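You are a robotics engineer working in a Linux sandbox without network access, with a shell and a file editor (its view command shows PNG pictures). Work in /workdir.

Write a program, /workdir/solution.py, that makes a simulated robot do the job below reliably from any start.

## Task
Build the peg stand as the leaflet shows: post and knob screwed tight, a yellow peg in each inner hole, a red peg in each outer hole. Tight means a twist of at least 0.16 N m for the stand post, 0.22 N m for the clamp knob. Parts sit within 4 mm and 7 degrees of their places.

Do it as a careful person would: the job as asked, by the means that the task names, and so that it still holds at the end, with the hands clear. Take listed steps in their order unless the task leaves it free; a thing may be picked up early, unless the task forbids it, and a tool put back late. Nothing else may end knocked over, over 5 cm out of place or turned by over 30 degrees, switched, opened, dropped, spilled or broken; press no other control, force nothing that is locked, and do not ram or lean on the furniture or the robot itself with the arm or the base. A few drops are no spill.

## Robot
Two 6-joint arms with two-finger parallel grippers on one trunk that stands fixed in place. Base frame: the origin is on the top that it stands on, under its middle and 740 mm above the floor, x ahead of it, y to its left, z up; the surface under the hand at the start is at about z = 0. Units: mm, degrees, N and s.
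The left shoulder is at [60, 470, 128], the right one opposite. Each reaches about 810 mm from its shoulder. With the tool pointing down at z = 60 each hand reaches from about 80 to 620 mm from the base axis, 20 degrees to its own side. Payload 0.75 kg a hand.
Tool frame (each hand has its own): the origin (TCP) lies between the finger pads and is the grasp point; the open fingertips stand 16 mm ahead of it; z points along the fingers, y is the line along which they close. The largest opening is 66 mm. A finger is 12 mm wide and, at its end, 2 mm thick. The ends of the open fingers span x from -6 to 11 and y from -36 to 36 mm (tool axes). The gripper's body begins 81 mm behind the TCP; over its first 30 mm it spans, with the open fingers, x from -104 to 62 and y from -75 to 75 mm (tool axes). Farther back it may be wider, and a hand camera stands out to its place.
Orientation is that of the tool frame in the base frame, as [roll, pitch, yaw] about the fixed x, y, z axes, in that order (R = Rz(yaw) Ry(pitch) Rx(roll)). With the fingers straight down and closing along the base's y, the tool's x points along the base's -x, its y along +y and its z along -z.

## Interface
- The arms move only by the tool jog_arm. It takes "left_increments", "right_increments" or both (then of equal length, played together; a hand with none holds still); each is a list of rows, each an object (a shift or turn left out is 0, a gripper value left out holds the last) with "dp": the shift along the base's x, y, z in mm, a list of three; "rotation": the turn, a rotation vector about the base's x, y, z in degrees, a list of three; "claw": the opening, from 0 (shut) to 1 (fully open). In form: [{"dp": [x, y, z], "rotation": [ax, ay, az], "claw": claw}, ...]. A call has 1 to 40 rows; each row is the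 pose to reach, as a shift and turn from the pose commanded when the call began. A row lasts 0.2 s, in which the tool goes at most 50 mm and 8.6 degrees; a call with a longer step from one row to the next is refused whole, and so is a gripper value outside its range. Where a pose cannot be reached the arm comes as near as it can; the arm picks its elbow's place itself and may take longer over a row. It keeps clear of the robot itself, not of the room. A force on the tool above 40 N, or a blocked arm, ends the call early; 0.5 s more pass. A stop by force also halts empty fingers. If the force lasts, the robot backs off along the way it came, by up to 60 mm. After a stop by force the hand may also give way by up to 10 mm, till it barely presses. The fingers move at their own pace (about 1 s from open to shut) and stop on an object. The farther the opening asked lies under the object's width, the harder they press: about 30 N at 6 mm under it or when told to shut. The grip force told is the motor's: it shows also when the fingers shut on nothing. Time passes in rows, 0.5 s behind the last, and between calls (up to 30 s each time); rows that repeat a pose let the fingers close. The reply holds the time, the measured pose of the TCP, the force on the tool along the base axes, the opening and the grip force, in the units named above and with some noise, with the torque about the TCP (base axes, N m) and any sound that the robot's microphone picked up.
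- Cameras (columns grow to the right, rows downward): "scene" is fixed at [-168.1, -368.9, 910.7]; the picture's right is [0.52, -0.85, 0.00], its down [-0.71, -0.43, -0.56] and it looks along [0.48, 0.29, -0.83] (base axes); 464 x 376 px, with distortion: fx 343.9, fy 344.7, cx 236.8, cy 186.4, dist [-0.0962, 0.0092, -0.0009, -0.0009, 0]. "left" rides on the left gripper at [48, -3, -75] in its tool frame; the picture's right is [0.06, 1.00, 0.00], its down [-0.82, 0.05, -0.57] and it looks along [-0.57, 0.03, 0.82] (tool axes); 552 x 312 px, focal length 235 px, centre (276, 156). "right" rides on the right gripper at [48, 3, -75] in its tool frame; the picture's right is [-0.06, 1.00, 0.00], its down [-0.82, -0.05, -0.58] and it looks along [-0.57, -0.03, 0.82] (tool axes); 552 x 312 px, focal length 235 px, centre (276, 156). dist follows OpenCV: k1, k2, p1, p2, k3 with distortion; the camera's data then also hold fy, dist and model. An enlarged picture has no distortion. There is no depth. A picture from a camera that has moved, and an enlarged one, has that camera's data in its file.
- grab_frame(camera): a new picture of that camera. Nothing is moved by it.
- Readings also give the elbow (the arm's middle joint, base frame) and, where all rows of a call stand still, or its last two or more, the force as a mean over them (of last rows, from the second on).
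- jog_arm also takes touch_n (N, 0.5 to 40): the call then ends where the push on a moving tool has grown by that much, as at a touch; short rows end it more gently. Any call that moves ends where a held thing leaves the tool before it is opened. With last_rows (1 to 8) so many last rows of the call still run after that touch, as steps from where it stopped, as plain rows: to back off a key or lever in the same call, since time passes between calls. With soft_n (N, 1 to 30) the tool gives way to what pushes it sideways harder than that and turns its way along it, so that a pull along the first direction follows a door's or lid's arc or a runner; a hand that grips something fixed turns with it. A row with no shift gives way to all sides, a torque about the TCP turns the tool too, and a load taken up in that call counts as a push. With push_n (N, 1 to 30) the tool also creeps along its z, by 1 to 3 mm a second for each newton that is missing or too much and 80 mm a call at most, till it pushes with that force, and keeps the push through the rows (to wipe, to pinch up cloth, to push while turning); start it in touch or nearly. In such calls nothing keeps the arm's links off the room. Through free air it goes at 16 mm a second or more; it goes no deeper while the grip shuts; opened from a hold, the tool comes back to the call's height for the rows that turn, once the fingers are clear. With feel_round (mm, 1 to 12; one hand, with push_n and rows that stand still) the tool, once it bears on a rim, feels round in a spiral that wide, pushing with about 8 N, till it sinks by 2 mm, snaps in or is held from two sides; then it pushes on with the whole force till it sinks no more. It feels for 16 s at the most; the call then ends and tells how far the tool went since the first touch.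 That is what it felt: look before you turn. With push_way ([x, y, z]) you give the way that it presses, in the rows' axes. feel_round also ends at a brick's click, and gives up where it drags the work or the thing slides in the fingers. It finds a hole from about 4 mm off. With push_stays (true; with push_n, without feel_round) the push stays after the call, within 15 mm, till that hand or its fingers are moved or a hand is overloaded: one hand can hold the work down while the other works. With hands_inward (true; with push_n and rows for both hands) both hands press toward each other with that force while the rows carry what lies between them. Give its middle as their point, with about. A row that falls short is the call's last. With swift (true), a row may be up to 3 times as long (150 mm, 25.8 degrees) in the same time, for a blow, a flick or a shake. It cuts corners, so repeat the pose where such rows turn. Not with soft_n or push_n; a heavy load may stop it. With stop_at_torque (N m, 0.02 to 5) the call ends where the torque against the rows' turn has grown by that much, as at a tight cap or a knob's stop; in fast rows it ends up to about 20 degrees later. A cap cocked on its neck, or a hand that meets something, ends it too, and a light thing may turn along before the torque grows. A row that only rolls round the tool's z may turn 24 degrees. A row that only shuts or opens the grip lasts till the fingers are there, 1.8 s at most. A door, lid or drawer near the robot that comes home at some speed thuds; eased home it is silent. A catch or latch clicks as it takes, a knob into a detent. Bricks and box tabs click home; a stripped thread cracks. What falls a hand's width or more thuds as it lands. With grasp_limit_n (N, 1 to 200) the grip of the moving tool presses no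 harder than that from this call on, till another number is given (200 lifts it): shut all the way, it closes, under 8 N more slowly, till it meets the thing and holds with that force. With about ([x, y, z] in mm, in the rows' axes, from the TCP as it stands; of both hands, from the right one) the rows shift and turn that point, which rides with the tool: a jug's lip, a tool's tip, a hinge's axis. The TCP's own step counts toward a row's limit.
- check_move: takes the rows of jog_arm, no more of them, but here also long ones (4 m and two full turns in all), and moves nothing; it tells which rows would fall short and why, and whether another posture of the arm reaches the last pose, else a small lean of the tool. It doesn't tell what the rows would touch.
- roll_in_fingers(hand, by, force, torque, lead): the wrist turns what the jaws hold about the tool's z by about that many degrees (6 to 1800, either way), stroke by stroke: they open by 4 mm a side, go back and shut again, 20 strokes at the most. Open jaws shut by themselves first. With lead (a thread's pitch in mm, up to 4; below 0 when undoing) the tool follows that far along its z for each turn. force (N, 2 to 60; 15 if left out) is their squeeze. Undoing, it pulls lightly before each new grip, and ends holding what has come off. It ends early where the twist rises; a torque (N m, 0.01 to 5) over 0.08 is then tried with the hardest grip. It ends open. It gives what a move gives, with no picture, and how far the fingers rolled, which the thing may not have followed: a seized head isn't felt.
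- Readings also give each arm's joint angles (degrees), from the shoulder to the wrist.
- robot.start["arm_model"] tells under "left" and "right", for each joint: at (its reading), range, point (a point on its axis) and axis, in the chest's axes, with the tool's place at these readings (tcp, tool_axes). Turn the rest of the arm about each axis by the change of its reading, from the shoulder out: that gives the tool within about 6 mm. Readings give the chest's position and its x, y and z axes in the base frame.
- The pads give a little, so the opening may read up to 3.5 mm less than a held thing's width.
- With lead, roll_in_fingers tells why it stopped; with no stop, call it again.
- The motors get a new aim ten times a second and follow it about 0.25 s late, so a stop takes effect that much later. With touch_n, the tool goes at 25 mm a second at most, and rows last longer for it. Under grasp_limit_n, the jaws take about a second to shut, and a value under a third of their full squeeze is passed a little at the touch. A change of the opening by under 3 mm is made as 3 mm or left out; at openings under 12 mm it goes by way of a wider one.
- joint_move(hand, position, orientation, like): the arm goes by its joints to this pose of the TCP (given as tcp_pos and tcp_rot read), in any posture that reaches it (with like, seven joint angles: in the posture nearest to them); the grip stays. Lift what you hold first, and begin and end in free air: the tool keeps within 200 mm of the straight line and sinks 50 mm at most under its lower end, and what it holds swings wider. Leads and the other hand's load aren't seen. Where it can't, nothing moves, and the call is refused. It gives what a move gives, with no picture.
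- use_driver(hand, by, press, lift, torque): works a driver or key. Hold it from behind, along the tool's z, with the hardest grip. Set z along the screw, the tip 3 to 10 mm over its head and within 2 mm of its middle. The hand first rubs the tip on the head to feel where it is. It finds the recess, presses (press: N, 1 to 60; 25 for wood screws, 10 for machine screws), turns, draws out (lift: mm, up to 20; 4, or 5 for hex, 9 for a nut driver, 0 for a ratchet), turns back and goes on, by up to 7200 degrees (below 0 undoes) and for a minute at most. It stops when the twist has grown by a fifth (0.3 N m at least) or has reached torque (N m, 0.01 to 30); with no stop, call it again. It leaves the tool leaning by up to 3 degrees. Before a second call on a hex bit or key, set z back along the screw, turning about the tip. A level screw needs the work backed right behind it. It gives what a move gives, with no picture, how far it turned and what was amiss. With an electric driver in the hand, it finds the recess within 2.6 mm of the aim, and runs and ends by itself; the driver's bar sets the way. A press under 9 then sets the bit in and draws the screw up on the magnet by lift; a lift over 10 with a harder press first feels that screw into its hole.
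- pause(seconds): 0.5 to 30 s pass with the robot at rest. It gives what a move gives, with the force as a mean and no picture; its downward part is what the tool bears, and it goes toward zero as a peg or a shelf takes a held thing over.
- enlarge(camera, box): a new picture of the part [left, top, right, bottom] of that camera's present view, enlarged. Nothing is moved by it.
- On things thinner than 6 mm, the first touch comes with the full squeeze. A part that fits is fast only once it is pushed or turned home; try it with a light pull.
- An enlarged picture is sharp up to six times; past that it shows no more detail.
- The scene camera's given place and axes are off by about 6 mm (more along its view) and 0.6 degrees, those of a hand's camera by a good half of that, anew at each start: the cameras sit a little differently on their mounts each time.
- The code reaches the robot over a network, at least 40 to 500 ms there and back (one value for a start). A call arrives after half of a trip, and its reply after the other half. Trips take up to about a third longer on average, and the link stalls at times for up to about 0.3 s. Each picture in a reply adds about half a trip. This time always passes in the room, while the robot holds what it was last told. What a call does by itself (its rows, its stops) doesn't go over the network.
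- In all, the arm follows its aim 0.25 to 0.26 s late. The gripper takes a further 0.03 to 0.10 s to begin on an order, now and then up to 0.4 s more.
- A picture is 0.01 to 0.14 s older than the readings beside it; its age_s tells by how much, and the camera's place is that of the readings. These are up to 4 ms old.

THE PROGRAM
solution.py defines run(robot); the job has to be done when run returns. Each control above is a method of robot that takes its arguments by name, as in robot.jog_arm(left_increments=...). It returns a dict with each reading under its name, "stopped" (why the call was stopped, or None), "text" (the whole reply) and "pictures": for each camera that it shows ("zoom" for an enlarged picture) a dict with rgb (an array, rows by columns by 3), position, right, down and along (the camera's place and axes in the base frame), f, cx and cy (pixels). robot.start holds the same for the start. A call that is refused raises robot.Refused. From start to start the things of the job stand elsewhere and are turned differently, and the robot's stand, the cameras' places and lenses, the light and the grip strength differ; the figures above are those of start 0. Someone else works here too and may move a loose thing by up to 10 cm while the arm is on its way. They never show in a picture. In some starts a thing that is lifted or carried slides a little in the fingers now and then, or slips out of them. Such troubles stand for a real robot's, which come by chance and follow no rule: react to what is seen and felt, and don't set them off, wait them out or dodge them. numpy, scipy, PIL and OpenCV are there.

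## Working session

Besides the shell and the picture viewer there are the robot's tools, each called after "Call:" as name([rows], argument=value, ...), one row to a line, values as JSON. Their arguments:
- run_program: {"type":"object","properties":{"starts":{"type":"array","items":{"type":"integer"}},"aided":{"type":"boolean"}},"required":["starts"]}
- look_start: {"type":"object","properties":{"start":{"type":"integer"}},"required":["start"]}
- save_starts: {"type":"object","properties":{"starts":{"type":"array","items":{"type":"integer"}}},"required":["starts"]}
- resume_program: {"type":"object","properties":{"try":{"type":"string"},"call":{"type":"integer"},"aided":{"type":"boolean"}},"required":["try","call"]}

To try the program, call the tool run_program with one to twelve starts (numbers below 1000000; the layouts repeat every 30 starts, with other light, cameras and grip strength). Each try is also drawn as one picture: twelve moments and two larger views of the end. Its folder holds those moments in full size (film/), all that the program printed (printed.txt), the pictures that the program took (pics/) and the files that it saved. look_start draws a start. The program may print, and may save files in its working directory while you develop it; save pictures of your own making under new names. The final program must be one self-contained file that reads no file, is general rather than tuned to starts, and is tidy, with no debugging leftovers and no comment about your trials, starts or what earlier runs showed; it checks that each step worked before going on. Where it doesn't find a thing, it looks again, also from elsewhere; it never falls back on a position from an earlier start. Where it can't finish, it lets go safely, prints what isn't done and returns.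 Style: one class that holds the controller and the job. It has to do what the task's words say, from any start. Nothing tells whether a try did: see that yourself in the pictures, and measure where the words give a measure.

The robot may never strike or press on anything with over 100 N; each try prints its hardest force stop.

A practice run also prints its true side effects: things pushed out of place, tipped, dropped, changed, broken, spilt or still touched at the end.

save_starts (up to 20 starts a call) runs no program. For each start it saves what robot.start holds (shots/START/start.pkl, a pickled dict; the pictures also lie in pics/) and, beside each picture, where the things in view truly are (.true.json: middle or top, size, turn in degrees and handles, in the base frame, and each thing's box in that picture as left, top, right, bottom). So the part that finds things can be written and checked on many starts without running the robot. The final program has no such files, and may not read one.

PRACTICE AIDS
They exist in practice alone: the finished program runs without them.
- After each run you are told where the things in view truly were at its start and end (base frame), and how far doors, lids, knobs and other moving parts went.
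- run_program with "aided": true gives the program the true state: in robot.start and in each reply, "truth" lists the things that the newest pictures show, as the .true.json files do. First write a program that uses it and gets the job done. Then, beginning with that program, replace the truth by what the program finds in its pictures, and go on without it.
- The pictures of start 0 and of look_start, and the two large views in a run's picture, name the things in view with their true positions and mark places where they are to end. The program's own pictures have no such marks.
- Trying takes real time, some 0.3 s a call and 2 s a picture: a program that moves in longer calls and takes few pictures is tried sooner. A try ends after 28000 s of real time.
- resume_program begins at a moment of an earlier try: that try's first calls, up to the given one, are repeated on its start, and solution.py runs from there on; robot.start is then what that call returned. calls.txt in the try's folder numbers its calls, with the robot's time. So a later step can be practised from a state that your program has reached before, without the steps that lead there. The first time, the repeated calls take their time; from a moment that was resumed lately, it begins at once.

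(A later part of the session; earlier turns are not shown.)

```bash
cd /workdir && cat src/g_job.py src/h_job.py
```

```text
# ---------------------------------------------------------------- the controller and the job

Trouble = RuntimeError  # raised where a step did not work
PARTS = {**{kind: kind for kind in ("foot", "post", "hub", "knob")},
         **{f"{kind} {i}": kind for kind in ("yellow", "red", "arm") for i in (1, 2, 3, 4)}}
SPOTS = {"left": [(-100, 70), (90, 60), (80, 280), (-130, 270)], "right": [(-70, -260), (110, -210), (110, -40), (-110, -60)]}
SEARCH = [(x, y) for x in (-290, -130, 60) for y in (-520, -330, -160, 0, 160, 330, 520) if x > -200 or 100 < abs(y) < 300]
SHELF = np.array([(x, y, 0.0) for x in range(-285, 286, 30) for y in range(-525, 346, 30)])
MEETING_POINTS = [(330, -90, 230), (450, 0, 200), (330, 0, 430), (300, 90, 230)]
CANOPY, STAND_HEIGHT, HOVER, LEAST_ROOM, FITS, STROKE = 255.0, 295.0, 22.0, 7.0, 0.55, 300 * DEG
HUB_TURN, MOST_FAILURES = 0 * DEG, 25
SIDES = [("left", 438), ("right", 480)]  # how near to which shoulder the stand should be: for screwing, for the pegs


class PegStand:
    def __init__(self, robot):
        self.robot = robot
        self.world = Record(nodes={}, cov=np.zeros((0, 0)))
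        self.arms, self.parts, self.seated, self.lost, self.meant, self.tight, self.snags = {}, {}, {}, {}, {}, set(), []
        self.mat, self.table, self.floor, self.side, self.inspected = None, None, 0.0, None, False
        self.random = np.random.default_rng(0)
        for hand in HANDS:
            self.arms[hand] = self.world.nodes[hand] = Record(
                hand=hand, at=reserve(self.world, ARM_ERRORS), errors=np.zeros(len(ARM_ERRORS)), model=None,
                q=np.zeros(6), lag=np.zeros(6), touching=False, held=None, oriented=False)
            put(self.world, hand + " fingers", hand, np.eye(4), spread((1.0, 0.2, 0.5), 0.05))
        self.read(robot.start)
        self.lenses = {camera: make_view(picture) for camera, picture in robot.start["pictures"].items()}
        put(self.world, "scene camera", None, self.lenses["scene"].told, spread((6, 6, 14), 0.6))
        for hand, arm in self.arms.items():
            arm.mount = inverse(arm.told) @ self.lenses[hand].told
            put(self.world, hand + " camera", hand, arm.mount, spread((2.5, 2.5, 5.0), 0.35))

    # ------------------------------------------------------------ readings and motion

    def read(self, reply):
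        for hand, arm in self.arms.items():
            arm.told = pose(reply[hand + "_tcp_pos"],
                            Rotation.from_euler("xyz", reply[hand + "_tcp_rot"], degrees=True).as_matrix())
            q = sharpen(hand, np.delete(reply[hand + "_joint angles"], 2) * DEG * MIRROR[hand], arm.told)
            moved, arm.q = q - arm.q, q
            arm.lag, arm.drag = arm.lag - moved, friction(hand, q)
            if not arm.touching:
                arm.lag = np.where(np.abs(moved) > 0.3 * DEG, np.sign(moved) * arm.drag, arm.lag.clip(-arm.drag, arm.drag))
            arm.effects, arm.residue = joint_effects(hand, q), inverse(chain(hand, q)[0]) @ arm.told
            arm.opening = reply[hand + "_gripper_width"]
            arm.force, arm.torque = np.array(reply[hand + "_force"]), np.array(reply[hand + "_wrist_torque"])
            arm.model = gripper(round(arm.opening * 2) / 2)
            fade(self.world, arm, np.maximum(np.abs(moved) - 0.05 * DEG, 0) @ [1, 1, 1, 1, 1, 0.02])
        return reply

    def at(self, name, within=None):
        return where(self.world, name, within)

    def lead(self, hand, path, push=None, **options):
        """Leads the joints through postures, one in each row, with their friction and sag allowed for.

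        With push, a force, the tool is expected to touch something and ends pressing on it with that force."""
        arm = self.arms[hand]
        path, start, rows = [arm.q, *path], joint_command(hand, arm.q, arm.lag), []
        pressing = np.zeros(6) if push is None else strain(hand, path[-1], push)
        stored = arm.lag - arm.lag.clip(-arm.drag, arm.drag)
        for i in range(1, len(path)):
            ahead = path[min(i + 2, len(path) - 1)] - path[max(0, min(i - 1, len(path) - 5))]
            share = min(1.0, i / min(4, len(path) - 1))
            lag = friction(hand, path[i]) * np.clip(ahead / (0.06 * DEG), -1, 1) + stored + share * (pressing - stored)
            T = joint_command(hand, path[i], lag)
            rows.append({"dp": (T[:3, 3] - start[:3, 3]).tolist(),
                         "rotation": (turn_vector(T @ inverse(start)) / DEG).tolist()})
        reply = self.robot.jog_arm(**{hand + "_increments": rows}, **options)
        arm.lag, arm.touching = lag + path[-1] - arm.q, push is not None
        if self.read(reply)["stopped"]:
            for arm in self.arms.values():
                arm.lag, arm.touching = GIVE * gravity_moments(*chain(arm.hand, arm.q)), True
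        return reply

    def roll(self, hand, angle, step, **options):
        """Turns the last joint alone."""
        start = self.arms[hand].q
        path = np.linspace(start, start + np.eye(6)[5] * angle, 2 + int(abs(angle) / step))
        return self.lead(hand, list(path[1:]), swift=bool(step > 6 * DEG), **options)

    def glide(self, hand, goal, pace=20.0, slack=6.0, **options):
        """Moves the tool along a straight line, by at most pace (mm) in a row; it may leave the line by slack."""
        start, path = self.at(hand), [self.arms[hand].q]
        distance, angle = gap_between(start, goal)
        count = int(np.clip(1 + max(distance / pace, angle / (5 * DEG)), 3, 40))
        for i in range(count):
            q, miss = edge_toward(self.arms[hand], between(start, goal, (i + 1) / count), path[-1])
            if miss > slack:
                raise Trouble(f"the {hand} hand cannot follow its path")
            path.append(q)
        return self.lead(hand, path[1:], **options)

    def retreat(self, hand, up=0.0, back=0.0, pace=8.0):
        """Takes the tool up, or back along its fingers, as well as the arm's reach allows."""
        self.glide(hand, shifted(self.at(hand), up * Z) @ pose(-back * Z), pace, slack=np.inf)

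    def settle(self, hand, goal, within):
        """Corrects the tool's pose until it is within a distance of the goal; that distance grows with each try."""
        for enough in np.arange(within, 2.4, 0.3):
            distance, angle = gap_between(self.at(hand), goal)
            if distance < enough and angle < 0.5 * enough * DEG or self.glide(hand, goal)["stopped"]:
                break

    def set_jaws(self, hand, opening, force=200):
        rows = [{"claw": float(np.clip(opening / 66, 0, 1))}]
        return self.read(self.robot.jog_arm(**{hand + "_increments": rows}, grasp_limit_n=force))

    def hop(self, hand, goal):
        """Lets the robot itself take the joints to a posture, which it can do through a straight wrist."""
        T = joint_command(hand, goal, friction(hand, goal) * np.sign(goal - self.arms[hand].q))
        self.arms[hand].touching = False
        return self.read(self.robot.joint_move(
            hand=hand, position=T[:3, 3].tolist(), like=np.insert(goal * MIRROR[hand] / DEG, 2, 0).tolist(),
            orientation=Rotation.from_matrix(T[:3, :3]).as_euler("xyz", degrees=True).tolist()))

    def swing(self, hand, goal, least_bend=STRAIGHT_WRIST):
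        """Moves the joints straight to a posture, halting only where the wrist is bent, and tells whether they got there."""
        start = self.arms[hand].q
        if min(start[4] * np.sign(goal[4]), abs(goal[4])) > 10 * DEG:
            tools = chain(hand, np.linspace(start, goal, 11))[0]
            steps = np.array([gap_between(a, b) for a, b in zip(tools, tools[1:])]) / [36, 6 * DEG]
            count = 3 + int(10 * steps.max())
            shares = np.cumsum(np.minimum(np.minimum(np.arange(count) + 1, count - np.arange(count)), 3))
            path = start + np.outer(shares / shares[-1], goal - start)
            moves = (self.lead(hand, list(rows)) for rows in np.array_split(path, 1 + count // 26))
        else:
            line = np.linspace(start, goal, 101)
            bent = np.r_[np.flatnonzero(np.abs(line[:, 4]) > least_bend), 100]
            stops = {bent[np.abs(bent - i).argmin()] for i in np.linspace(0, 100, 2 + int(sweep(goal - start) / 300))[1:]}
            moves = (self.hop(hand, line[i]) for i in sorted(stops))
        with contextlib.suppress(self.robot.Refused):
            for reply in moves:
                if reply["stopped"]:
                    raise Trouble(f"the {hand} arm was stopped on its way")
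        return gap_between(self.arms[hand].told, chain(hand, goal)[0])[0] < 22

    # ------------------------------------------------------------ keeping clear

    def obstacles(self, hand, ignore=()):
        """Points on all that this hand and its load must not touch, but for some parts, the trunk or the other hand."""
        other, points = self.arms[other_hand(hand)], [carry(self.mat, FURNITURE)] + [TRUNK.skin] * ("trunk" not in ignore)
        if other.hand not in ignore:
            points += [carry(link_poses(other.hand, other.q)[1], FOREARM_BODY.skin),
                       carry(self.at(other.hand), gripper_skin(2 * round(other.opening / 2)))]
        points += [carry(self.at(name), part.model.skin) for name, part in self.parts.items()
                   if name not in ignore and part.parent != hand]
        return cloud(np.vstack(points))

    def load(self, hand):
        """The held part's model and its pose in the tool's frame, or None."""
        held = self.arms[hand].held
        return held and (self.parts[held].model, self.at(held, hand))

    def gap(self, model, T, obstacles, limit):
        """The clearance, up to a limit, of a body from the table, the mat and the obstacles."""
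        corners = carry(inverse(self.mat) @ T, model.corners)
        return gap_to(model.planes, T, obstacles, min(limit, (corners[:, 2] - ground(corners).clip(self.floor)).min()))

    def room(self, hand, q, obstacles, opening=None, load=None, nimble=0.0):
        """The least clearance, up to what travel needs, of a hand, its forearm and its load in a posture.

        The fingers' ends may come nearer to things by nimble."""
        arm = self.arms[hand]
        T, (upper_arm, forearm) = true_tool(arm, arm.errors, q)[0], link_poses(hand, q)
        model = gripper(2 * round((arm.opening if opening is None else opening) / 2))
        ends = carry(inverse(self.table), np.vstack([carry(upper_arm, UPPER_ARM_BODY.corners), carry(T, model.body.corners)]))
        least = min(TRAVEL_ROOM, (ends @ WALLS[:, :3].T + WALLS[:, 3]).min())
        least = self.gap(model.ends, T, obstacles, least - nimble) + nimble
        least = self.gap(FOREARM_BODY, forearm, obstacles, self.gap(model.bulk, T, obstacles, least))
        return self.gap(load[0], T @ load[1], obstacles, least) if load else least

    def route(self, hand, goal, wanted, attempts):
        """Postures that lead to the goal posture with the wanted clearance, or None.

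        Ways are grown from both ends until they meet; near the ends there may be as little room as at them."""
        arm, load, checks = self.arms[hand], self.load(hand), {}
        for obstacles in (self.obstacles(hand, ("trunk",)), self.obstacles(hand)):
            checks[tuple(self.room(hand, q, obstacles, load=load) for q in (arm.q, goal))] = obstacles

        def free(q):
            away = wanted * sweep(q - [arm.q, goal]) / 350
            return all(self.room(hand, q, obstacles, load=load) >= min(wanted, *(away + [min(room - 1, 0.7 * room) for room in rooms]))
                       for rooms, obstacles in checks.items())

        def clear(a, b):
            line = np.linspace(a, b, 2 + int(sweep(b - a) / (8 + wanted / 2)))[1:]
            return all(map(free, line[np.argsort((np.arange(len(line)) * 0.382 + 0.5) % 1)]))

        def step_aside(q, length):
            T = true_tool(arm, arm.errors, q)[0]
            ways = [Z, unit((SHOULDER[hand] - T[:3, 3]) * [1, 1, 0]), -T[:3, 2], unit(self.random.normal(size=3))]
            moved = nearest(arm, shifted(T, length * unit(self.random.random(4) ** 2 @ ways)), q)
            if moved is None or sweep(moved - q) > 4 * length or self.random.random() < 0.3:
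                moved = q + length * unit(self.random.normal([0, -0.7, 0, 0, 0, 0])) / LEVERS
            return np.clip(moved, *(JOINT_RANGE + [2 * DEG, -2 * DEG]).T)

        if clear(arm.q, goal):
            return [goal]
        trees = [[[arm.q]], [[goal]]]
        for attempt in range(attempts):
            side = attempt % 2
            own = trees[side][int(len(trees[side]) * self.random.random() ** 0.7) if attempt > 12 else 0]
            q = step_aside(own[-1], self.random.uniform(30, 170))
            if abs(q[4]) < STRAIGHT_WRIST or q[2] < min(35 * DEG, own[-1][2]) or not clear(own[-1], q):
                continue
            trees[side].append(own + [q])
            for branch in sorted(trees[1 - side], key=lambda branch: sweep(branch[-1] - q))[:2]:
                if clear(branch[-1], q):
                    way, stops = (own + [q] + branch[::-1])[::-1 if side else 1], []
                    while len(way) > 1:
                        way = way[next(i for i in range(len(way) - 1, 0, -1) if i == 1 or clear(way[0], way[i])):]
                        stops.append(way[0])
                    return stops
        return None

    def travel(self, hand, goal):
        """Takes the arm through free air to a posture."""
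        for least_bend in STRAIGHT_WRIST + np.arange(0, 40, 10) * DEG:
            efforts = ((TRAVEL_ROOM, 400), (14, 600), (LEAST_ROOM + 1, 1500))
            stops = next(filter(None, (self.route(hand, goal, *effort) for effort in efforts)), None)
            if not stops:
                break
            if all(self.swing(hand, stop, least_bend) for stop in stops):
                return
        raise Trouble(f"no free way for the {hand} hand")

    def park(self, hand):
        """Takes the hand to its own side, out of the other's way."""
        arm, obstacles = self.arms[hand], self.obstacles(hand)
        for x, aside, z in ((220, 30, 300), (190, -30, 340), (170, 30, 390)):
            T = pose(SHOULDER[hand] * [1, 1, 0] + [x, aside * np.sign(SHOULDER[hand][1]), z], pointing(0))
            if gap_between(self.at(hand), T)[0] < 30:
                return
            goal = nearest(arm, T, np.zeros(6))
            if goal is not None and self.room(hand, goal, obstacles, load=self.load(hand)) >= TRAVEL_ROOM:
                return self.travel(hand, goal)

    # ------------------------------------------------------------ looking

    def picture(self, camera, points=None, margin=12.0):
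        """An enlarged picture that shows these points, or else the camera's whole view."""
        lens = self.lenses[camera]
        low, high = np.zeros(2), lens.size
        if points is not None:
            seen = carry(inverse(self.at(camera + " camera")), points)
            pixels, border = project(lens, seen), margin * lens.f / np.maximum(seen[:, 2:], 40)
            low, high = (pixels - border).min(0).clip(0, lens.size), (pixels + border).max(0).clip(0, lens.size)
        size = (lens.size * np.clip(((high - low) / lens.size).max(), 1 / 5, 1)).round()
        corner = ((low + high - size) / 2).clip(0, lens.size - size).round()
        view = make_view(self.robot.enlarge(camera=camera, box=[int(v) for v in (*corner, *(corner + size))])["pictures"]["zoom"])
        view.camera, view.hand, view.robot = camera + " camera", camera if camera in HANDS else None, [(None, TRUNK, pose())]
        for hand, arm in self.arms.items():
            if hand == camera:
                arm.residue = inverse(chain(hand, arm.q)[0]) @ view.told @ inverse(arm.mount)
                view.robot.append((hand + " fingers", arm.model.fingers, pose()))
            else:
                view.robot.append((hand + " fingers", arm.model.body, pose()))
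                view.robot += [(None, *link) for link in zip((UPPER_ARM_BODY, FOREARM_BODY), link_poses(hand, arm.q))]
        return view

    def orient(self, view, reach, degrees):
        """Brings a camera and the mat roughly into line."""
        (C, G_camera), (M, G_mat) = locate(self.world, view.camera), locate(self.world, "mat")
        found = find_mat(view, C, M, reach, np.arange(-degrees, degrees + 0.1) * DEG)
        ways = sight_lines(view, view.size * [[0.3, 0.15], [0.7, 0.15], [0.5, 0.55]]) @ C[:3, :3].T
        points = C[:3, 3] + ways * (MAT_TOP - C[2, 3]) / ways[:, 2:]
        seen, expected = carry(inverse(C), points), carry(inverse(C) @ M @ inverse(found), points)
        rows = np.vstack([pixel_rows(view, p) for p in expected]) @ adjoint(inverse(C)) @ (G_mat - G_camera)
        correct(self.world, rows, (project(view, seen) - project(view, expected)).ravel(), np.repeat(6 * view.f / seen[:, 2], 2))

    def match(self, view, name=None, rivals=()):
        """Updates the estimate from a picture, and gives how well (0 to 1) each part in view fits.

        Rivals are other poses for one part; one in which it fits clearly better, with all it carries, is taken."""
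        view.screens = (view.robot + [("mat", model, pose()) for model in (*RAILS, *RACKS, LEAFLET)]
                        + [(other, part.model, pose()) for other, part in self.parts.items()])

        def mark(T):
            self.parts[name].T = T
            sights = [sighting(view, other, self.parts[other].model) for other in self.family(name)]
            surprise = fit(self.world, sights, least=0.3)[2]
            trust = np.concatenate([np.zeros(10), *(s.edges.trust for s in sights if s.edges is not None)])
            return trust.mean() - surprise / 1000 - max(0, self.sunk(name) - 6) / 50

        if len(rivals):
            poses = [self.parts[name].T, *rivals]
            self.parts[name].T = poses[np.argmax([max(mark(poses[0]) + 0.04, 0.45), *map(mark, rivals)])]
        sights = [sighting(view, other, part.model) for other, part in self.parts.items()]
        sights += [sighting(view, "mat", model) for model in (MAT, *RAILS, *RACKS)]
        if view.hand:
            sights += [sighting(view, view.hand + " fingers", tip) for tip in self.arms[view.hand].model.tips]
        delta, cov, view.surprise = fit(self.world, sights)
        if view.surprise < 150:
            absorb(self.world, delta, cov)
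        self.mat, view.pose = self.at("mat"), self.at(view.camera, "mat")
        view.robot = [(None, model, self.at(owner, "mat") @ place) for owner, model, place in view.robot]
        view.sights = [s for s in sights if s.edges is not None]
        return collections.defaultdict(float, {s.name: s.quality * (view.surprise < 150) for s in view.sights})

    def sunk(self, name):
        """How far a part, as it is thought to lie, reaches into the mat or the table."""
        corners = carry(self.at(name, "mat"), self.parts[name].model.corners)
        return max(0, (ground(1.02 * corners) - corners[:, 2]).max())

    def family(self, name):
        """A part and all that it carries."""
        return [name] + [child for other, part in self.parts.items() if part.parent == name for child in self.family(other)]

    def look(self, hand, name, rivals=()):
        return self.match(self.picture(hand, carry(self.at(name), self.parts[name].model.corners), 15), name, rivals)

    def viewpoint(self, hand, points, distances, wish):
        """A free posture from which the camera sees the points; wish gives a cost for each direction of sight."""
        arm, obstacles, load, other = self.arms[hand], self.obstacles(hand), self.load(hand), self.arms[other_hand(hand)]
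        eyes = np.mean(points, 0) - np.multiply.outer(distances, ATTITUDES @ CLEAR_SIGHT)
        q = reach(arm, pose(eyes - ATTITUDES @ arm.mount[:3, 3], ATTITUDES))
        cost = awkwardness(q) + sweep(np.nan_to_num(q) - arm.q) / 900 + wish(ATTITUDES @ CLEAR_SIGHT)[:, None]
        cost += 0.4 * np.arange(len(distances))[:, None, None]
        likely = cost.min(-1) < cost.min() + 8
        screens = [(other.model.body, self.at(other.hand)), (FOREARM_BODY, link_poses(other.hand, other.q)[1])]
        screens += [(self.parts[name].model, self.at(name)) for name in self.seated]
        for point in points:
            entry = np.array([ray_entry(model.planes, carry(inverse(T), point), carry(inverse(T), eyes[likely]))
                              for model, T in screens])
            cost[likely] += 8 / len(points) * ((entry > 0.08) & (entry < 1)).any(0)[:, None]
        cost[~likely] += 8
        for index in cheapest(cost, 400):
            if self.room(hand, q[index], obstacles, load=load) >= TRAVEL_ROOM:
                return q[index]
        raise Trouble(f"no viewpoint for the {hand} hand")

    # ------------------------------------------------------------ finding the parts

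    def look_down(self, hand, spot):
        """A picture of a spot on the table (in the mat's frame) from as steeply above as the hand can get."""
        point = carry(self.mat, [*spot, 20])
        self.travel(hand, self.viewpoint(hand, [point], (400, 440), lambda way: (np.arccos(-way[:, 2]) / (14 * DEG)) ** 2))
        if not self.arms[hand].oriented:
            wide = self.picture(hand)
            self.orient(wide, 90, 9)
            self.match(wide)
            self.arms[hand].oriented = True
        lens = self.lenses[hand]
        corners = sight_lines(lens, lens.size * [[0.2, 0], [0.8, 0.6]]) * 400
        view = self.picture(hand, carry(self.at(hand + " camera"), corners), 0)
        self.match(view)
        return view

    def overlook(self, *areas):
        """Pictures from the fixed camera of areas (x from, x to, y from, y to) in the mat's frame."""
        views = [self.picture("scene", carry(self.mat, block(*area, 0, 40))) for area in areas]
        for view in views:
            self.match(view)
        return views

    def see_mat(self, moved):
        """Sees where the mat, which may have been dragged along, lies now."""
        loosen(self.world, "mat", spread((moved, moved, 0), (0, 0, moved / 8)), self.mat)
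        self.overlook((-230, 200, -430, 430))

    def recognise(self, views, names=PARTS):
        """Seeks the missing parts in pictures: first those that fit well, then those that fit less well."""
        for view in views:
            colour_maps(view)
        for least in (0.66, 0.54):
            absent = set()
            for name in [name for name in names if name not in self.parts]:
                kind = PARTS[name]
                known = [(part.model, self.at(other, "mat")) for other, part in self.parts.items()]
                found = None if kind in absent else find_part(views, kind, known, least)
                if found is None:
                    absent.add(kind)
                    continue
                part = self.parts[name] = put(self.world, name, "mat", found.T, np.zeros(6), SHAPES[kind])
                self.world.cov[part.at, part.at] = 3 * found.cov
                loosen(self.world, name, spread(1.5, 0.7))

    def survey(self):
        """Finds the mat, and then the parts, with both hands above the height of a standing post."""
        view = self.picture("scene")
        self.table = self.mat = find_mat(view, view.told, pose([380, 0, 0]), 200, np.arange(-30, 31) * DEG)
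        put(self.world, "mat", None, self.mat, spread((20, 20, 0.3), (0.05, 0.05, 1.5)))
        for hand, arm in self.arms.items():
            raised = arm.q.copy()
            while chain(hand, raised)[0][2, 3] < CANOPY + 40 and raised[1] > JOINT_RANGE[1, 0]:
                raised[1] -= DEG
            self.swing(hand, raised)
        self.floor, views = CANOPY, []
        for hand in reversed(HANDS):
            self.park(other_hand(hand))
            views += [self.look_down(hand, spot) for spot in SPOTS[hand]]
            self.recognise(views, ["foot"])
        self.park("left")
        self.orient(self.picture("scene", carry(self.mat, MAT.corners), 30), 60, 2)
        self.recognise(views + self.overlook((-230, 200, -430, 10), (-230, 200, -10, 430)))
        self.table = self.mat
        try:
            for name in PARTS:
                if name not in self.parts:
                    self.seek(name, (-150, 170) if PARTS[name] == "arm" else (0, -150), views)
        finally:
            self.floor = 0.0

    def seek(self, name, near, views=()):
        """Looks for a part from more and more places, the nearest to a spot (in the mat's frame) first."""
        views = list(views)
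        for spot in [near, *sorted(SEARCH, key=lambda spot: norm(np.subtract(spot, near)))]:
            hand = min(HANDS, key=lambda h: norm(carry(self.mat, [*spot, 0]) - SHOULDER[h]))
            self.park(other_hand(hand))
            try:
                views.append(self.look_down(hand, spot))
            except Trouble:
                continue
            self.recognise(views[-6:])
            if name in self.parts:
                return
        raise Trouble(f"cannot find the {name}")
```

```bash
cd /workdir && cat src/i_plan.py
```

```text
    # ------------------------------------------------------------ planning

    def stances(self, hand, name, frames, holds, rise, extra=0.0, least=LEAST_ROOM):
        """How well a hand holds a part that is at any of the frames, with room to rise and to back off.

        Gives a lower bound on the cost of each hold, and a function that gives a hold's best free stance or None."""
        tools = frames @ np.array([hold.T for hold in holds])[:, None]
        extremes = np.swapaxes(inverse(self.mat) @ tools @ HAND_EXTREMES.T, -1, -2)
        above = (extremes[..., 2] > ground(extremes)).all(-1)
        q = np.full((3, *above.shape, 2, 6), np.nan)
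        q[:, above] = reach(self.arms[hand], np.array([tools[above], shifted(tools[above], rise * Z), tools[above] @ pose(-BACK * Z)]))
        cost = awkwardness(q).mean(0) + np.nan_to_num(np.abs(q - q[0]).max((0, -1)) / (40 * DEG)) ** 4 + np.expand_dims(extra, -1)
        obstacles = functools.cache(lambda: self.obstacles(hand, (name, other_hand(hand))))

        @functools.cache
        def best(k):
            found = None
            for frame, wrist in cheapest(np.where(cost[k] < TOO_DEAR, cost[k], np.inf), 16 if len(holds) > 1 else 120):
                if found and cost[k, frame, wrist] > found.cost - 0.3:
                    break
                at, risen, backed = q[:, k, frame, wrist]
                room = TRAVEL_ROOM
                for posture in (at, backed, risen):
                    if room > least:
                        room = min(room, self.room(hand, posture, obstacles(), holds[k].opening, nimble=LEAST_ROOM - 1))
                total = cost[k, frame, wrist] + max(0, LEAST_ROOM + 3 - room) / 2
                if room > least and (not found or total < found.cost):
                    found = Record(cost=total, hand=hand, hold=holds[k], frame=frames[frame], risen=risen, backed=backed)
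            return found

        return Record(bound=cost.min((1, 2)), best=best)

    def sockets(self, kind):
        """The free places for a kind of part: the part that carries each, its pose on that part, and how far a
        part in it stands proud."""
        taken = [(socket.on, socket.index) for name, socket in self.seated.items() if PARTS[name] == kind]
        return [Record(on=on, index=i, T=T, proud=0.0, presses=0) for on in ("foot", *self.seated) if PARTS[on] == SEATS[kind].on
                for i, T in enumerate(SEATS[kind].places) if (on, i) not in taken]

    def insertions(self, hand, name, socket, holds, least=LEAST_ROOM):
        kind, extra = PARTS[name], 0.0
        frames = self.at(socket.on) @ socket.T @ pose((SEATS[kind].rest + SEATS[kind].gap) * Z)
        frames = frames @ (ALIKE[kind] if SEATS[kind].keyed else ROUND)
        if kind == "hub":
            extra = (wrap(np.arctan2(frames[:, 1, 0], frames[:, 0, 0]) - HUB_TURN
                          - bearing(SHOULDER["left"] - frames[0, :3, 3]), 90 * DEG) / (15 * DEG)) ** 2
        return self.stances(hand, name, frames, holds, SEATS[kind].depth - SEATS[kind].gap + HOVER, extra, least)

    def pickups(self, hand, name, holds, least=LEAST_ROOM):
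        """The stances for taking a part up; those with a fingertip where a grasp has failed cost more."""
        frames = shifted(self.at(name), min(self.sunk(name), 2.5) * Z) @ ALIKE[PARTS[name]]
        tips = np.array([frames[:, :3] @ hold.T @ np.r_[FINGERTIP + hold.opening / 2 * Y, 1] for hold in holds])
        snagged = sum(2.5 * (np.linalg.norm(tips - snag, axis=-1) < 14) for snag in self.snags)
        return self.stances(hand, name, frames, holds, RISE, snagged, least)

    def next_pick(self, kind):
        """Shares the loose parts of a kind out among the free places, and plans the hardest of these moves.

        Gives the part, its place, and the stance for picking it up, or None where it needs a change of grip."""
        names, sockets = [name for name in PARTS if PARTS[name] == kind and name not in self.seated], self.sockets(kind)
        names = [name for name in names if self.parts[name].parent != "mat"] or names
        cost, stances = np.full((len(names), len(sockets)), 2 * TOO_DEAR), {}
        own = np.array([hold.cost + hold.lever for hold in grasps(kind)])
        for hand in HANDS:
            insertions = [self.insertions(hand, names[0], socket, grasps(kind)) for socket in sockets]
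            for i, name in enumerate(names):
                pickups = self.pickups(hand, name, grasps(kind))
                for j, insertion in enumerate(insertions):
                    total, stance = cheapest_hold(own, [pickups, insertion], min(GOOD_ENOUGH, cost[i, j]))
                    if stance:
                        cost[i, j], stances[i, j] = total, stance
        i, j = max(zip(*linear_sum_assignment(cost)), key=lambda pair: cost[pair])
        return names[i], sockets[j], stances.get((i, j))

    def any_pick(self, name):
        """A stance for picking a part up that is to change its place or its grip."""
        holds = loose_grasps(PARTS[name])
        own = np.array([hold.cost - hold.lever / 2 + hold.tilt + 1.5 for hold in holds])
        for least in (LEAST_ROOM, 4, 1):
            stance = min((cheapest_hold(own, [self.pickups(hand, name, holds, least)]) for hand in HANDS), key=lambda found: found[0])[1]
            if stance:
                return stance
        if self.parts[name].parent == "mat":
            self.forget(name)
        raise Trouble(f"cannot get hold of the {name}")

    def held(self, hand):
        """The present hold of a hand, as the only one of a list."""
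        return [Record(**{**vars(self.arms[hand].hold), "T": self.at(hand, self.arms[hand].held)})]

    def setdowns(self, hand):
        """Stances, the best first, in which a hand can put its part down, clear of other things and of the foot's way."""
        name = self.arms[hand].held
        model, alike = self.parts[name].model, ALIKE[PARTS[name]]
        stops = [self.at("foot", "mat")[:3, 3], *(self.site(*side) for side in SIDES["knob" in self.tight:])]
        track = np.vstack([np.linspace(a, b, 10) for a, b in zip(stops, stops[1:])])
        points = np.vstack([carry(inverse(self.mat), self.obstacles(hand, (other_hand(hand),)).points),
                            *(ring(r, 0, r // 2, spot) for spot in track for r in (30, 60, 90))])
        frames = (pose(SHELF + np.outer(ground(SHELF) - MAT_TOP, Z))[:, None] @ lying(PARTS[name])).reshape(-1, 4, 4)
        outlines = np.einsum("nij,kj->nki", frames[:, :2, :3], model.skin[::1 + len(model.skin) // 80]) + frames[:, None, :2, 3]
        gaps = cKDTree(points[:, :2]).query(outlines, distance_upper_bound=35)[0].min(1).clip(0, 35)
        beyond = (np.abs(outlines) - MAT_SIZE).max(2)
        free = (gaps > 14) & ((beyond.max(1) < 0) | (beyond.min(1) > 30))
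        frames, crowding = self.mat @ frames[free], (35 - gaps[free]) / 10 + 4 * (beyond.min(1) > 0)[free]
        past = distance_to_way(carry(self.mat, stops[1]), SHOULDER[hand], frames[:, :3, 3])
        crowding += 4 * (1 - past / 230).clip(0)
        cost = awkwardness(reach(self.arms[hand], frames[:, None] @ alike[::2] @ self.held(hand)[0].T)).min((1, 2))
        order = list(cheapest(cost + crowding + 2 * self.random.random(len(cost)), 400))
        for drops in ((0, 5), (15, 30), (45,)):
            found = None
            for (i,) in order:
                for drop in drops:
                    stance = self.stances(hand, name, shifted(frames[i], drop * Z) @ alike, self.held(hand), RISE,
                                          crowding[i] + min(drop, 5), LEAST_ROOM - 2).best(0)
                    if stance:
                        found = Record(**{**vars(stance), "frame": shifted(stance.frame, -drop * Z), "drop": drop})
                        yield found
                        break
            if found:
                return

    def offers(self, hand):
        """Postures, the best first, in which a hand holds its part out to the other, with the part's pose."""
        arm, obstacles, load = self.arms[hand], self.obstacles(hand, (other_hand(hand),)), self.load(hand)
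        tools = np.array([pose(np.tile(point, (len(ATTITUDES), 1)), ATTITUDES) for point in MEETING_POINTS])
        q = reach(arm, tools)
        cost = awkwardness(q) + 2 * self.random.random(q.shape[:-1])
        for index in cheapest(cost, 600):
            if self.room(hand, q[index], obstacles, load=load) >= TRAVEL_ROOM:
                yield Record(cost=awkwardness(q[index]), q=q[index], frame=tools[index[:2]] @ load[1])

    def change_of_grip(self, giver):
        """Plans how a held part gets into a grasp that can put it in, by way of the mat or of the other hand.

        Gives where the giver takes it and the stance in which it is taken again."""
        name = self.arms[giver].held
        kind, options = PARTS[name], []
        setdowns = list(itertools.islice(self.setdowns(giver), 40))
        for hand in HANDS:
            insertions = [self.insertions(hand, name, socket, grasps(kind)) for socket in self.sockets(kind)]
            worth = []
            for k, hold in enumerate(grasps(kind)):
                fitting = [insertion.best(k).cost for insertion in insertions if insertion.bound[k] < 3 and insertion.best(k)]
                worth.append(hold.cost + (hold.lever + min(fitting) if fitting else 6 + hold.tilt))
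            routes = [(setdowns, grasps(kind), np.array(worth), ALIKE[kind], RISE)]
            if hand != giver:
                holds = [(Record(**{**vars(grasps(kind)[k]), "T": S @ grasps(kind)[k].T}), worth[k])
                         for k in np.argsort(worth)[:150] for S in ALIKE[kind][::1 + len(ALIKE[kind]) // 8]]
                holds = ((hold, cost, room_between(hold, self.held(giver)[0], 10)) for hold, cost in holds)
                holds = list(itertools.islice(((hold, cost + max(0, 18 - room) / 4) for hold, cost, room in holds if room > 10), 60))
                routes.append((list(itertools.islice(self.offers(giver), 150)), [hold for hold, _ in holds],
                               np.array([cost + 1 for _, cost in holds]), ALIKE[kind][:1], 0.0))
            for stops, holds, own, alike, rise in routes:
                if stops and holds:
                    frames = (np.array([stop.frame for stop in stops])[:, None] @ alike[::1 + len(alike) // 16]).reshape(-1, 4, 4)
                    each = len(frames) // len(stops)
                    cost, stance = cheapest_hold(own, [self.stances(hand, name, frames, holds, rise, np.repeat([s.cost for s in stops], each))])
                    if stance:
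                        options.append((cost, stops[np.abs(frames - stance.frame).sum((1, 2)).argmin() // each], stance))
        if not options:
            raise Trouble(f"no way to change the grip on the {name}")
        return min(options, key=lambda option: option[0])[1:]
```

```bash
cd /workdir && cat src/j_hand.py
```

```text
    # ------------------------------------------------------------ handling the parts

    def forget(self, name):
        """Forgets where a part is, so that it is sought again."""
        self.lost[name] = carry(self.at(name, "mat"), self.parts[name].model.middle)[:2]
        self.meant = {other: socket for other, socket in self.meant.items() if other == name}
        for other in self.family(name):
            del self.parts[other]
            self.seated.pop(other, None)
            self.tight.discard(other)
        for arm in self.arms.values():
            arm.held = None if arm.held == name else arm.held

    def lose(self, name):
        """Gives a step up because a part, or the foot with all on it, has to be sought."""
        if name == "foot":
            self.lost[name] = self.at(name, "mat")[:2, 3]
        else:
            self.forget(name)
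        raise Trouble(f"the {name} is not where it was")

    def lookalikes(self, name):
        """The other poses in which a part would look nearly as it does now."""
        return self.parts[name].T @ LOOKALIKES.get(PARTS[name], ROUND[:0])

    def check_hold(self, hand):
        """Makes sure that the hand still has its part, and sees how that lies between the fingers."""
        arm = self.arms[hand]
        name = arm.held
        loosen(self.world, name, spread((2.5, 0.2, 2.5), (1, 3, 1)), self.at(hand))
        if arm.opening < 6 or self.look(hand, name)[name] < FITS:
            self.set_jaws(hand, 0)
            if arm.opening < 6:
                self.lose(name)
            loosen(self.world, name, spread((5, 0.5, 5), (3, 4, 3)), self.at(hand))
            self.look(hand, name, spin(Y, np.r_[-48:0:8, 8:49:8] * DEG, 8 * Z) @ self.parts[name].T)

    def grip(self, hand, name, width, force=200):
        """Shuts the fingers on a part, and makes sure that they stop at its width."""
        before = self.arms[hand].opening
        self.set_jaws(hand, 0, force)
        if not -4.5 < self.arms[hand].opening - width < 2.5:
            self.set_jaws(hand, before)
            loosen(self.world, name, spread(3, 3))
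            raise Trouble(f"the {name} is not rightly between the fingers")

    def pick(self, name, stance):
        """Takes a part from where it lies, or out of the other hand."""
        hand, hold, part = stance.hand, stance.hold, self.parts[name]
        arm, giver = self.arms[hand], part.parent if part.parent in HANDS else None
        if not giver:
            self.park(other_hand(hand))
        self.set_jaws(hand, hold.opening)
        self.travel(hand, stance.backed)
        frame = pose() if giver else inverse(self.at(name)) @ stance.frame
        grasp, on_stand = frame @ hold.T, part.parent in PARTS
        planned = stance.frame @ hold.T
        for back, sd in ((20, spread((5, 5, 1.5), (2, 2, 5))), (0, spread(1, 0.5))):
            loosen(self.world, name, sd)
            fits = self.look(hand, name, self.lookalikes(name) if back else ())
            distance, angle = gap_between(planned, self.at(name) @ grasp)
            moved = distance > (30 if giver else 10) or angle > 10 * DEG
            if fits[name] < FITS + 0.18 * (moved and not on_stand) and not giver:
                self.lose(name)
            if moved:
                raise Trouble(f"the {name} lies otherwise than planned")
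            stopped = self.glide(hand, self.at(name) @ grasp @ pose(-back * Z), pace=8 if back else 4)["stopped"]
        if not stopped:
            self.settle(hand, self.at(name) @ grasp, 1.6)
        try:
            if gap_between(self.at(hand), self.at(name) @ grasp)[0] > 7:
                raise Trouble(f"the {hand} hand does not get to the {name}")
            self.grip(hand, name, hold.width)
        except Trouble:
            self.snags.extend(carry(planned, FINGERTIP + np.outer([-0.5, 0.5], hold.opening * Y)))
            raise
        if giver:
            self.let_go(giver, hand)
        elif on_stand:
            self.draw_out(hand, name)
        put(self.world, name, hand, hold.askew @ inverse(pose(R=frame[:3, :3]) @ hold.T), np.zeros(6))
        arm.held, arm.hold = name, hold
        if giver:
            self.park(giver)
        else:
            self.retreat(hand, up=RISE - 20 * on_stand)
        loosen(self.world, name, spread((1.5, 0.3, 1.5), 1.5), self.at(hand))
        self.check_hold(hand)

    def draw_out(self, hand, name):
        """Begins to lift a part off the stand, and lets go if it does not come easily."""
        start = self.at(hand)
        for height in (10, 20):
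            self.glide(hand, shifted(start, height * Z), pace=3, push=0 * Z)
            if self.at(hand)[2, 3] < start[2, 3] + height - 8:
                self.glide(hand, self.at(hand))
                self.set_jaws(hand, self.arms[hand].opening + 16)
                raise Trouble(f"the {name} sticks")

    def let_go(self, hand, parent):
        """Leaves the held part on another frame and backs off."""
        arm = self.arms[hand]
        hand_over(self.world, arm.held, parent)
        arm.held = None
        self.set_jaws(hand, arm.hold.opening)
        self.retreat(hand, back=BACK)

    def put_down(self, stance):
        """Lays the held part on the mat."""
        hand, name = stance.hand, self.arms[stance.hand].held
        self.park(other_hand(hand))
        self.travel(hand, stance.risen)
        self.check_hold(hand)
        for height, pace in ((10, 10), (-0.5, 2.5)):
            self.glide(hand, shifted(stance.frame, (height + stance.drop) * Z) @ self.at(hand, name), pace, push=0 * Z)
        self.let_go(hand, "mat")
        put(self.world, name, "mat", inverse(self.mat) @ stance.frame, spread(2, 2))

    def regrip(self, giver):
        """Takes the held part anew, off the mat or with the other hand."""
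        name, hold = self.arms[giver].held, self.held(giver)[0].T
        self.park(other_hand(giver))
        stop, stance = self.change_of_grip(giver)
        if hasattr(stop, "q"):
            self.travel(giver, stop.q)
            self.check_hold(giver)
            if np.greater(gap_between(hold, self.at(giver, name)), (5, 6 * DEG)).any():
                raise Trouble(f"the {name} has shifted in the fingers")
        else:
            self.put_down(stop)
        self.pick(name, stance)

    def steady(self, moved=1.0):
        """Starts the estimate of the stand, which may have moved, afresh from the way in which its parts must sit."""
        foot = self.parts["foot"]
        loosen(self.world, "foot", spread((moved, moved, moved / 6), (moved / 6, moved / 6, 0)))
        if ground(1.1 * foot.T[:3, 3]):
            foot.T = pose([*foot.T[:2, 3], MAT_TOP], hinge(Z, bearing(foot.T[:3, 0])))
            reset(self.world, slice(foot.at.start + 2, foot.at.stop), spread(0.2, (0.1, 0.1, 0))[2:])
        for name in self.seated:
            seat = SEATS[PARTS[name]]
            put(self.world, name, self.seated[name].on, self.place(name), np.zeros(6))
            loosen(self.world, name, seat.play, self.at(name) @ pose(seat.pivot))

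    def place(self, name):
        """The pose on its carrier that a seated part should have, turned about its axis as it is."""
        kind, socket = PARTS[name], self.seated[name]
        if kind == "arm":
            return socket.T @ spin(Y, (0 if "knob" in self.tight else 3) * DEG, SEATS[kind].pivot)
        rest = socket.proud + (name not in self.tight) * SEATS[kind].rest
        return socket.T @ pose(rest * Z, hinge(Z, bearing(self.parts[name].T[:3, 0]) - bearing(socket.T[:3, 0])))

    def watch(self, hand, point, avoid=()):
        """Brings a hand to where it sees a point of the stand from the side, and not along ways to avoid."""
        def wish(ways):
            level = unit(ways * [1, 1, 0])
            return ((np.arcsin(-ways[:, 2]) - 20 * DEG) / (14 * DEG)) ** 2 + sum(3 * (level @ way) ** 4 for way in avoid)

        self.set_jaws(hand, 66)
        self.travel(hand, self.viewpoint(hand, point + np.array([[0, 0, 2], [0, 0, 12], [0, 0, 24]]), (175, 220), wish))

    def sight_line(self, hand, point):
        return unit((point - self.at(hand + " camera")[:3, 3]) * [1, 1, 0])

    def see_stand(self, hand, point, name=None):
        """Looks at the stand round a point; the hub may have turned, and so may the named part.

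        Gives how well the parts fit, and under "stand" how well the rest of the stand does."""
        fits = self.match(self.picture(hand, [point], 60), name, self.lookalikes(name) if name else ())
        if "hub" in self.seated and "knob" not in self.tight and fits.get("hub", 1) < FITS:
            self.steady()
            turns = self.parts["hub"].T @ spin(Z, np.array([-40, -30, -20, -10, 10, 20, 30, 40]) * DEG)
            fits = self.match(self.picture(hand, [point], 110), "hub", turns)
        fits["stand"] = np.mean([fits[part] for part in ("foot", *self.seated) if part in fits and part != name] or 0)
        return fits

    def insert(self, stance, socket):
        """Puts the held part in its place under the other hand's eye, lets go, and sees that it sits."""
        hand, helper, name = stance.hand, other_hand(stance.hand), self.arms[stance.hand].held
        seat = SEATS[PARTS[name]]

        def rest():
            turned = bearing(self.at(name, socket.on)[:3, 0]) - bearing(socket.T[:3, 0])
            turned -= seat.keyed * wrap(turned, 2 * math.pi / len(ALIKE[PARTS[name]]))
            return self.at(socket.on) @ socket.T @ pose(seat.rest * Z, hinge(Z, turned))

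        def tool(height):
            return rest() @ pose(height * Z) @ self.at(hand, name)

        def offset():
            T = inverse(rest()) @ self.at(name)
            return carry(T, seat.tip) - seat.tip, norm(turn_vector(T))

        def mouth():
            return carry(rest(), seat.tip + seat.depth * Z)

        def measure(shift, turned=None):
            if self.arms[hand].opening < 6:
                self.lose(name)
            loosen(self.world, name, spread((shift, 0.1, shift), (shift / 2, 1.5 * shift, shift / 2)), self.at(hand))
            fits = self.see_stand(helper, mouth(), turned)
            if fits["stand"] < 0.8 * FITS:
                self.steady(4)
                fits = self.see_stand(helper, mouth())
            if turned and fits["stand"] < 0.8 * FITS:
                self.lose("foot")
            if offset()[1] > 30 * DEG:
                raise Trouble(f"the {name} lies otherwise in the hand than planned")
            return min(fits[name], fits[socket.on]) > FITS

        def aim():
            for height in (9, 6, 3.5, 12, 6, 3.5, 12, 6, 3.5):
                self.glide(hand, tool(seat.depth + height), pace=4)
                miss, angle = offset()
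                if height < 7 and norm(miss[:2]) < seat.aim and angle < 1.5 * DEG:
                    break

        def sink(height, spare):
            for lower in (0, 2):
                way = offset()[0][2] - height + lower
                if way > 20:
                    self.glide(hand, tool(height), pace=4, push=0 * Z)
                else:
                    self.glide(hand, shifted(self.at(hand), -way * rest()[:3, 2]), pace=2.5, push=-lower * (way < seat.snug > height) * Z)
                loosen(self.world, "foot", spread(0.7, (0.2, 0.2, 0.5)))
                loosen(self.world, socket.on, spread(0.2, 1.5 if socket.on == "hub" else 0.2))
                measure(1)
                if offset()[0][2] < height + spare:
                    return True
            return False

        self.park(helper)
        self.travel(hand, stance.risen)
        self.meant, avoid = {name: socket}, [unit(np.cross(Z, self.at(hand)[:3, 1]))]
        for attempt in range(6):
            self.steady()
            self.check_hold(hand)
            if attempt % 2 == 0:
                self.watch(helper, mouth(), avoid)
                avoid = [self.sight_line(helper, mouth())]
            if measure(1, name):
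                self.glide(hand, tool(seat.depth + 12), pace=4)
                self.match(self.picture(hand, [mouth()], 50))
                measure(0.3)
                aim()
                entered = seat.depth < 10 or sink(0.9 * seat.depth - 5.5, 3)
                if entered and (sink(seat.gap or -1.5, 3.5 + seat.gap / 4) or offset()[0][2] < seat.snug):
                    break
                self.retreat(hand, up=seat.depth + 14 - offset()[0][2], pace=5)
        else:
            raise Trouble(f"the {name} does not go in")
        self.let_go(hand, socket.on)
        self.seated[name] = socket
        self.check_seat(helper, name, in_view=True)

    def check_seat(self, hand, name, in_view=False):
        """Sees that a part sits in its place, if need be from other sides; else it counts as loose again.

        Of a snug part, it notes how far that still has to be pressed. Pressing may tilt it, which takes two views to see."""
        seat, socket = SEATS[PARTS[name]], self.seated[name]
        pressed, avoid, socket.proud = socket.presses > 0, [self.at(socket.on)[:3, 0]] * (seat.on == "arm"), 0.0
        for side in range(3):
            self.steady(2 + side)
            loosen(self.world, name, spread((1, 1, 4), (2 + 2 * pressed, 2 + 2 * pressed, 0)))
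            point = carry(self.at(name), seat.pivot)
            for _ in range(1 + pressed):
                if not in_view:
                    self.watch(hand, point, avoid)
                avoid.append(self.sight_line(hand, point))
                fits, in_view = self.see_stand(hand, point, name), False
            error = inverse(self.place(name)) @ self.parts[name].T
            miss = carry(error, seat.pivot) - seat.pivot
            upright = angle_between(error[:3, 2], Z) < (6.5 - pressed * (side < 2)) * DEG
            if fits[name] > FITS + 0.1 * (side < 2) and norm(miss[:2]) < 5 and upright:
                socket.proud = miss[2] if seat.snug and miss[2] > 1.3 + 0.4 * socket.presses else 0.0
                if -5 < miss[2] - socket.proud < 3:
                    return
        if fits[name] < FITS:
            self.lose(name if fits["stand"] > 0.8 * FITS else "foot")
        if name in self.tight:
            self.tight.discard(name)
        else:
            del self.seated[name]
        raise Trouble(f"the {name} does not sit in its place")

    def fit_part(self, kind):
        """Brings one more part of a kind into its place."""
        hand, wanted = next((hand for hand in HANDS if self.arms[hand].held), None), None
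        if not hand:
            name, wanted, stance = self.next_pick(kind)
            self.pick(name, stance or self.any_pick(name))
        for _ in range(5):
            hand = next(hand for hand in HANDS if self.arms[hand].held)
            options = [(self.insertions(hand, self.arms[hand].held, socket, self.held(hand), LEAST_ROOM - 2).best(0), socket)
                       for socket in self.sockets(kind)]
            options = [(stance.cost - 3 * (wanted is not None and (socket.on, socket.index) == (wanted.on, wanted.index)), stance, socket)
                       for stance, socket in options if stance and stance.cost < GOOD_ENOUGH + 2]
            if options:
                return self.insert(*min(options, key=lambda option: option[0])[1:])
            self.regrip(hand)
        raise Trouble(f"no grasp puts the {kind} in its place")
```

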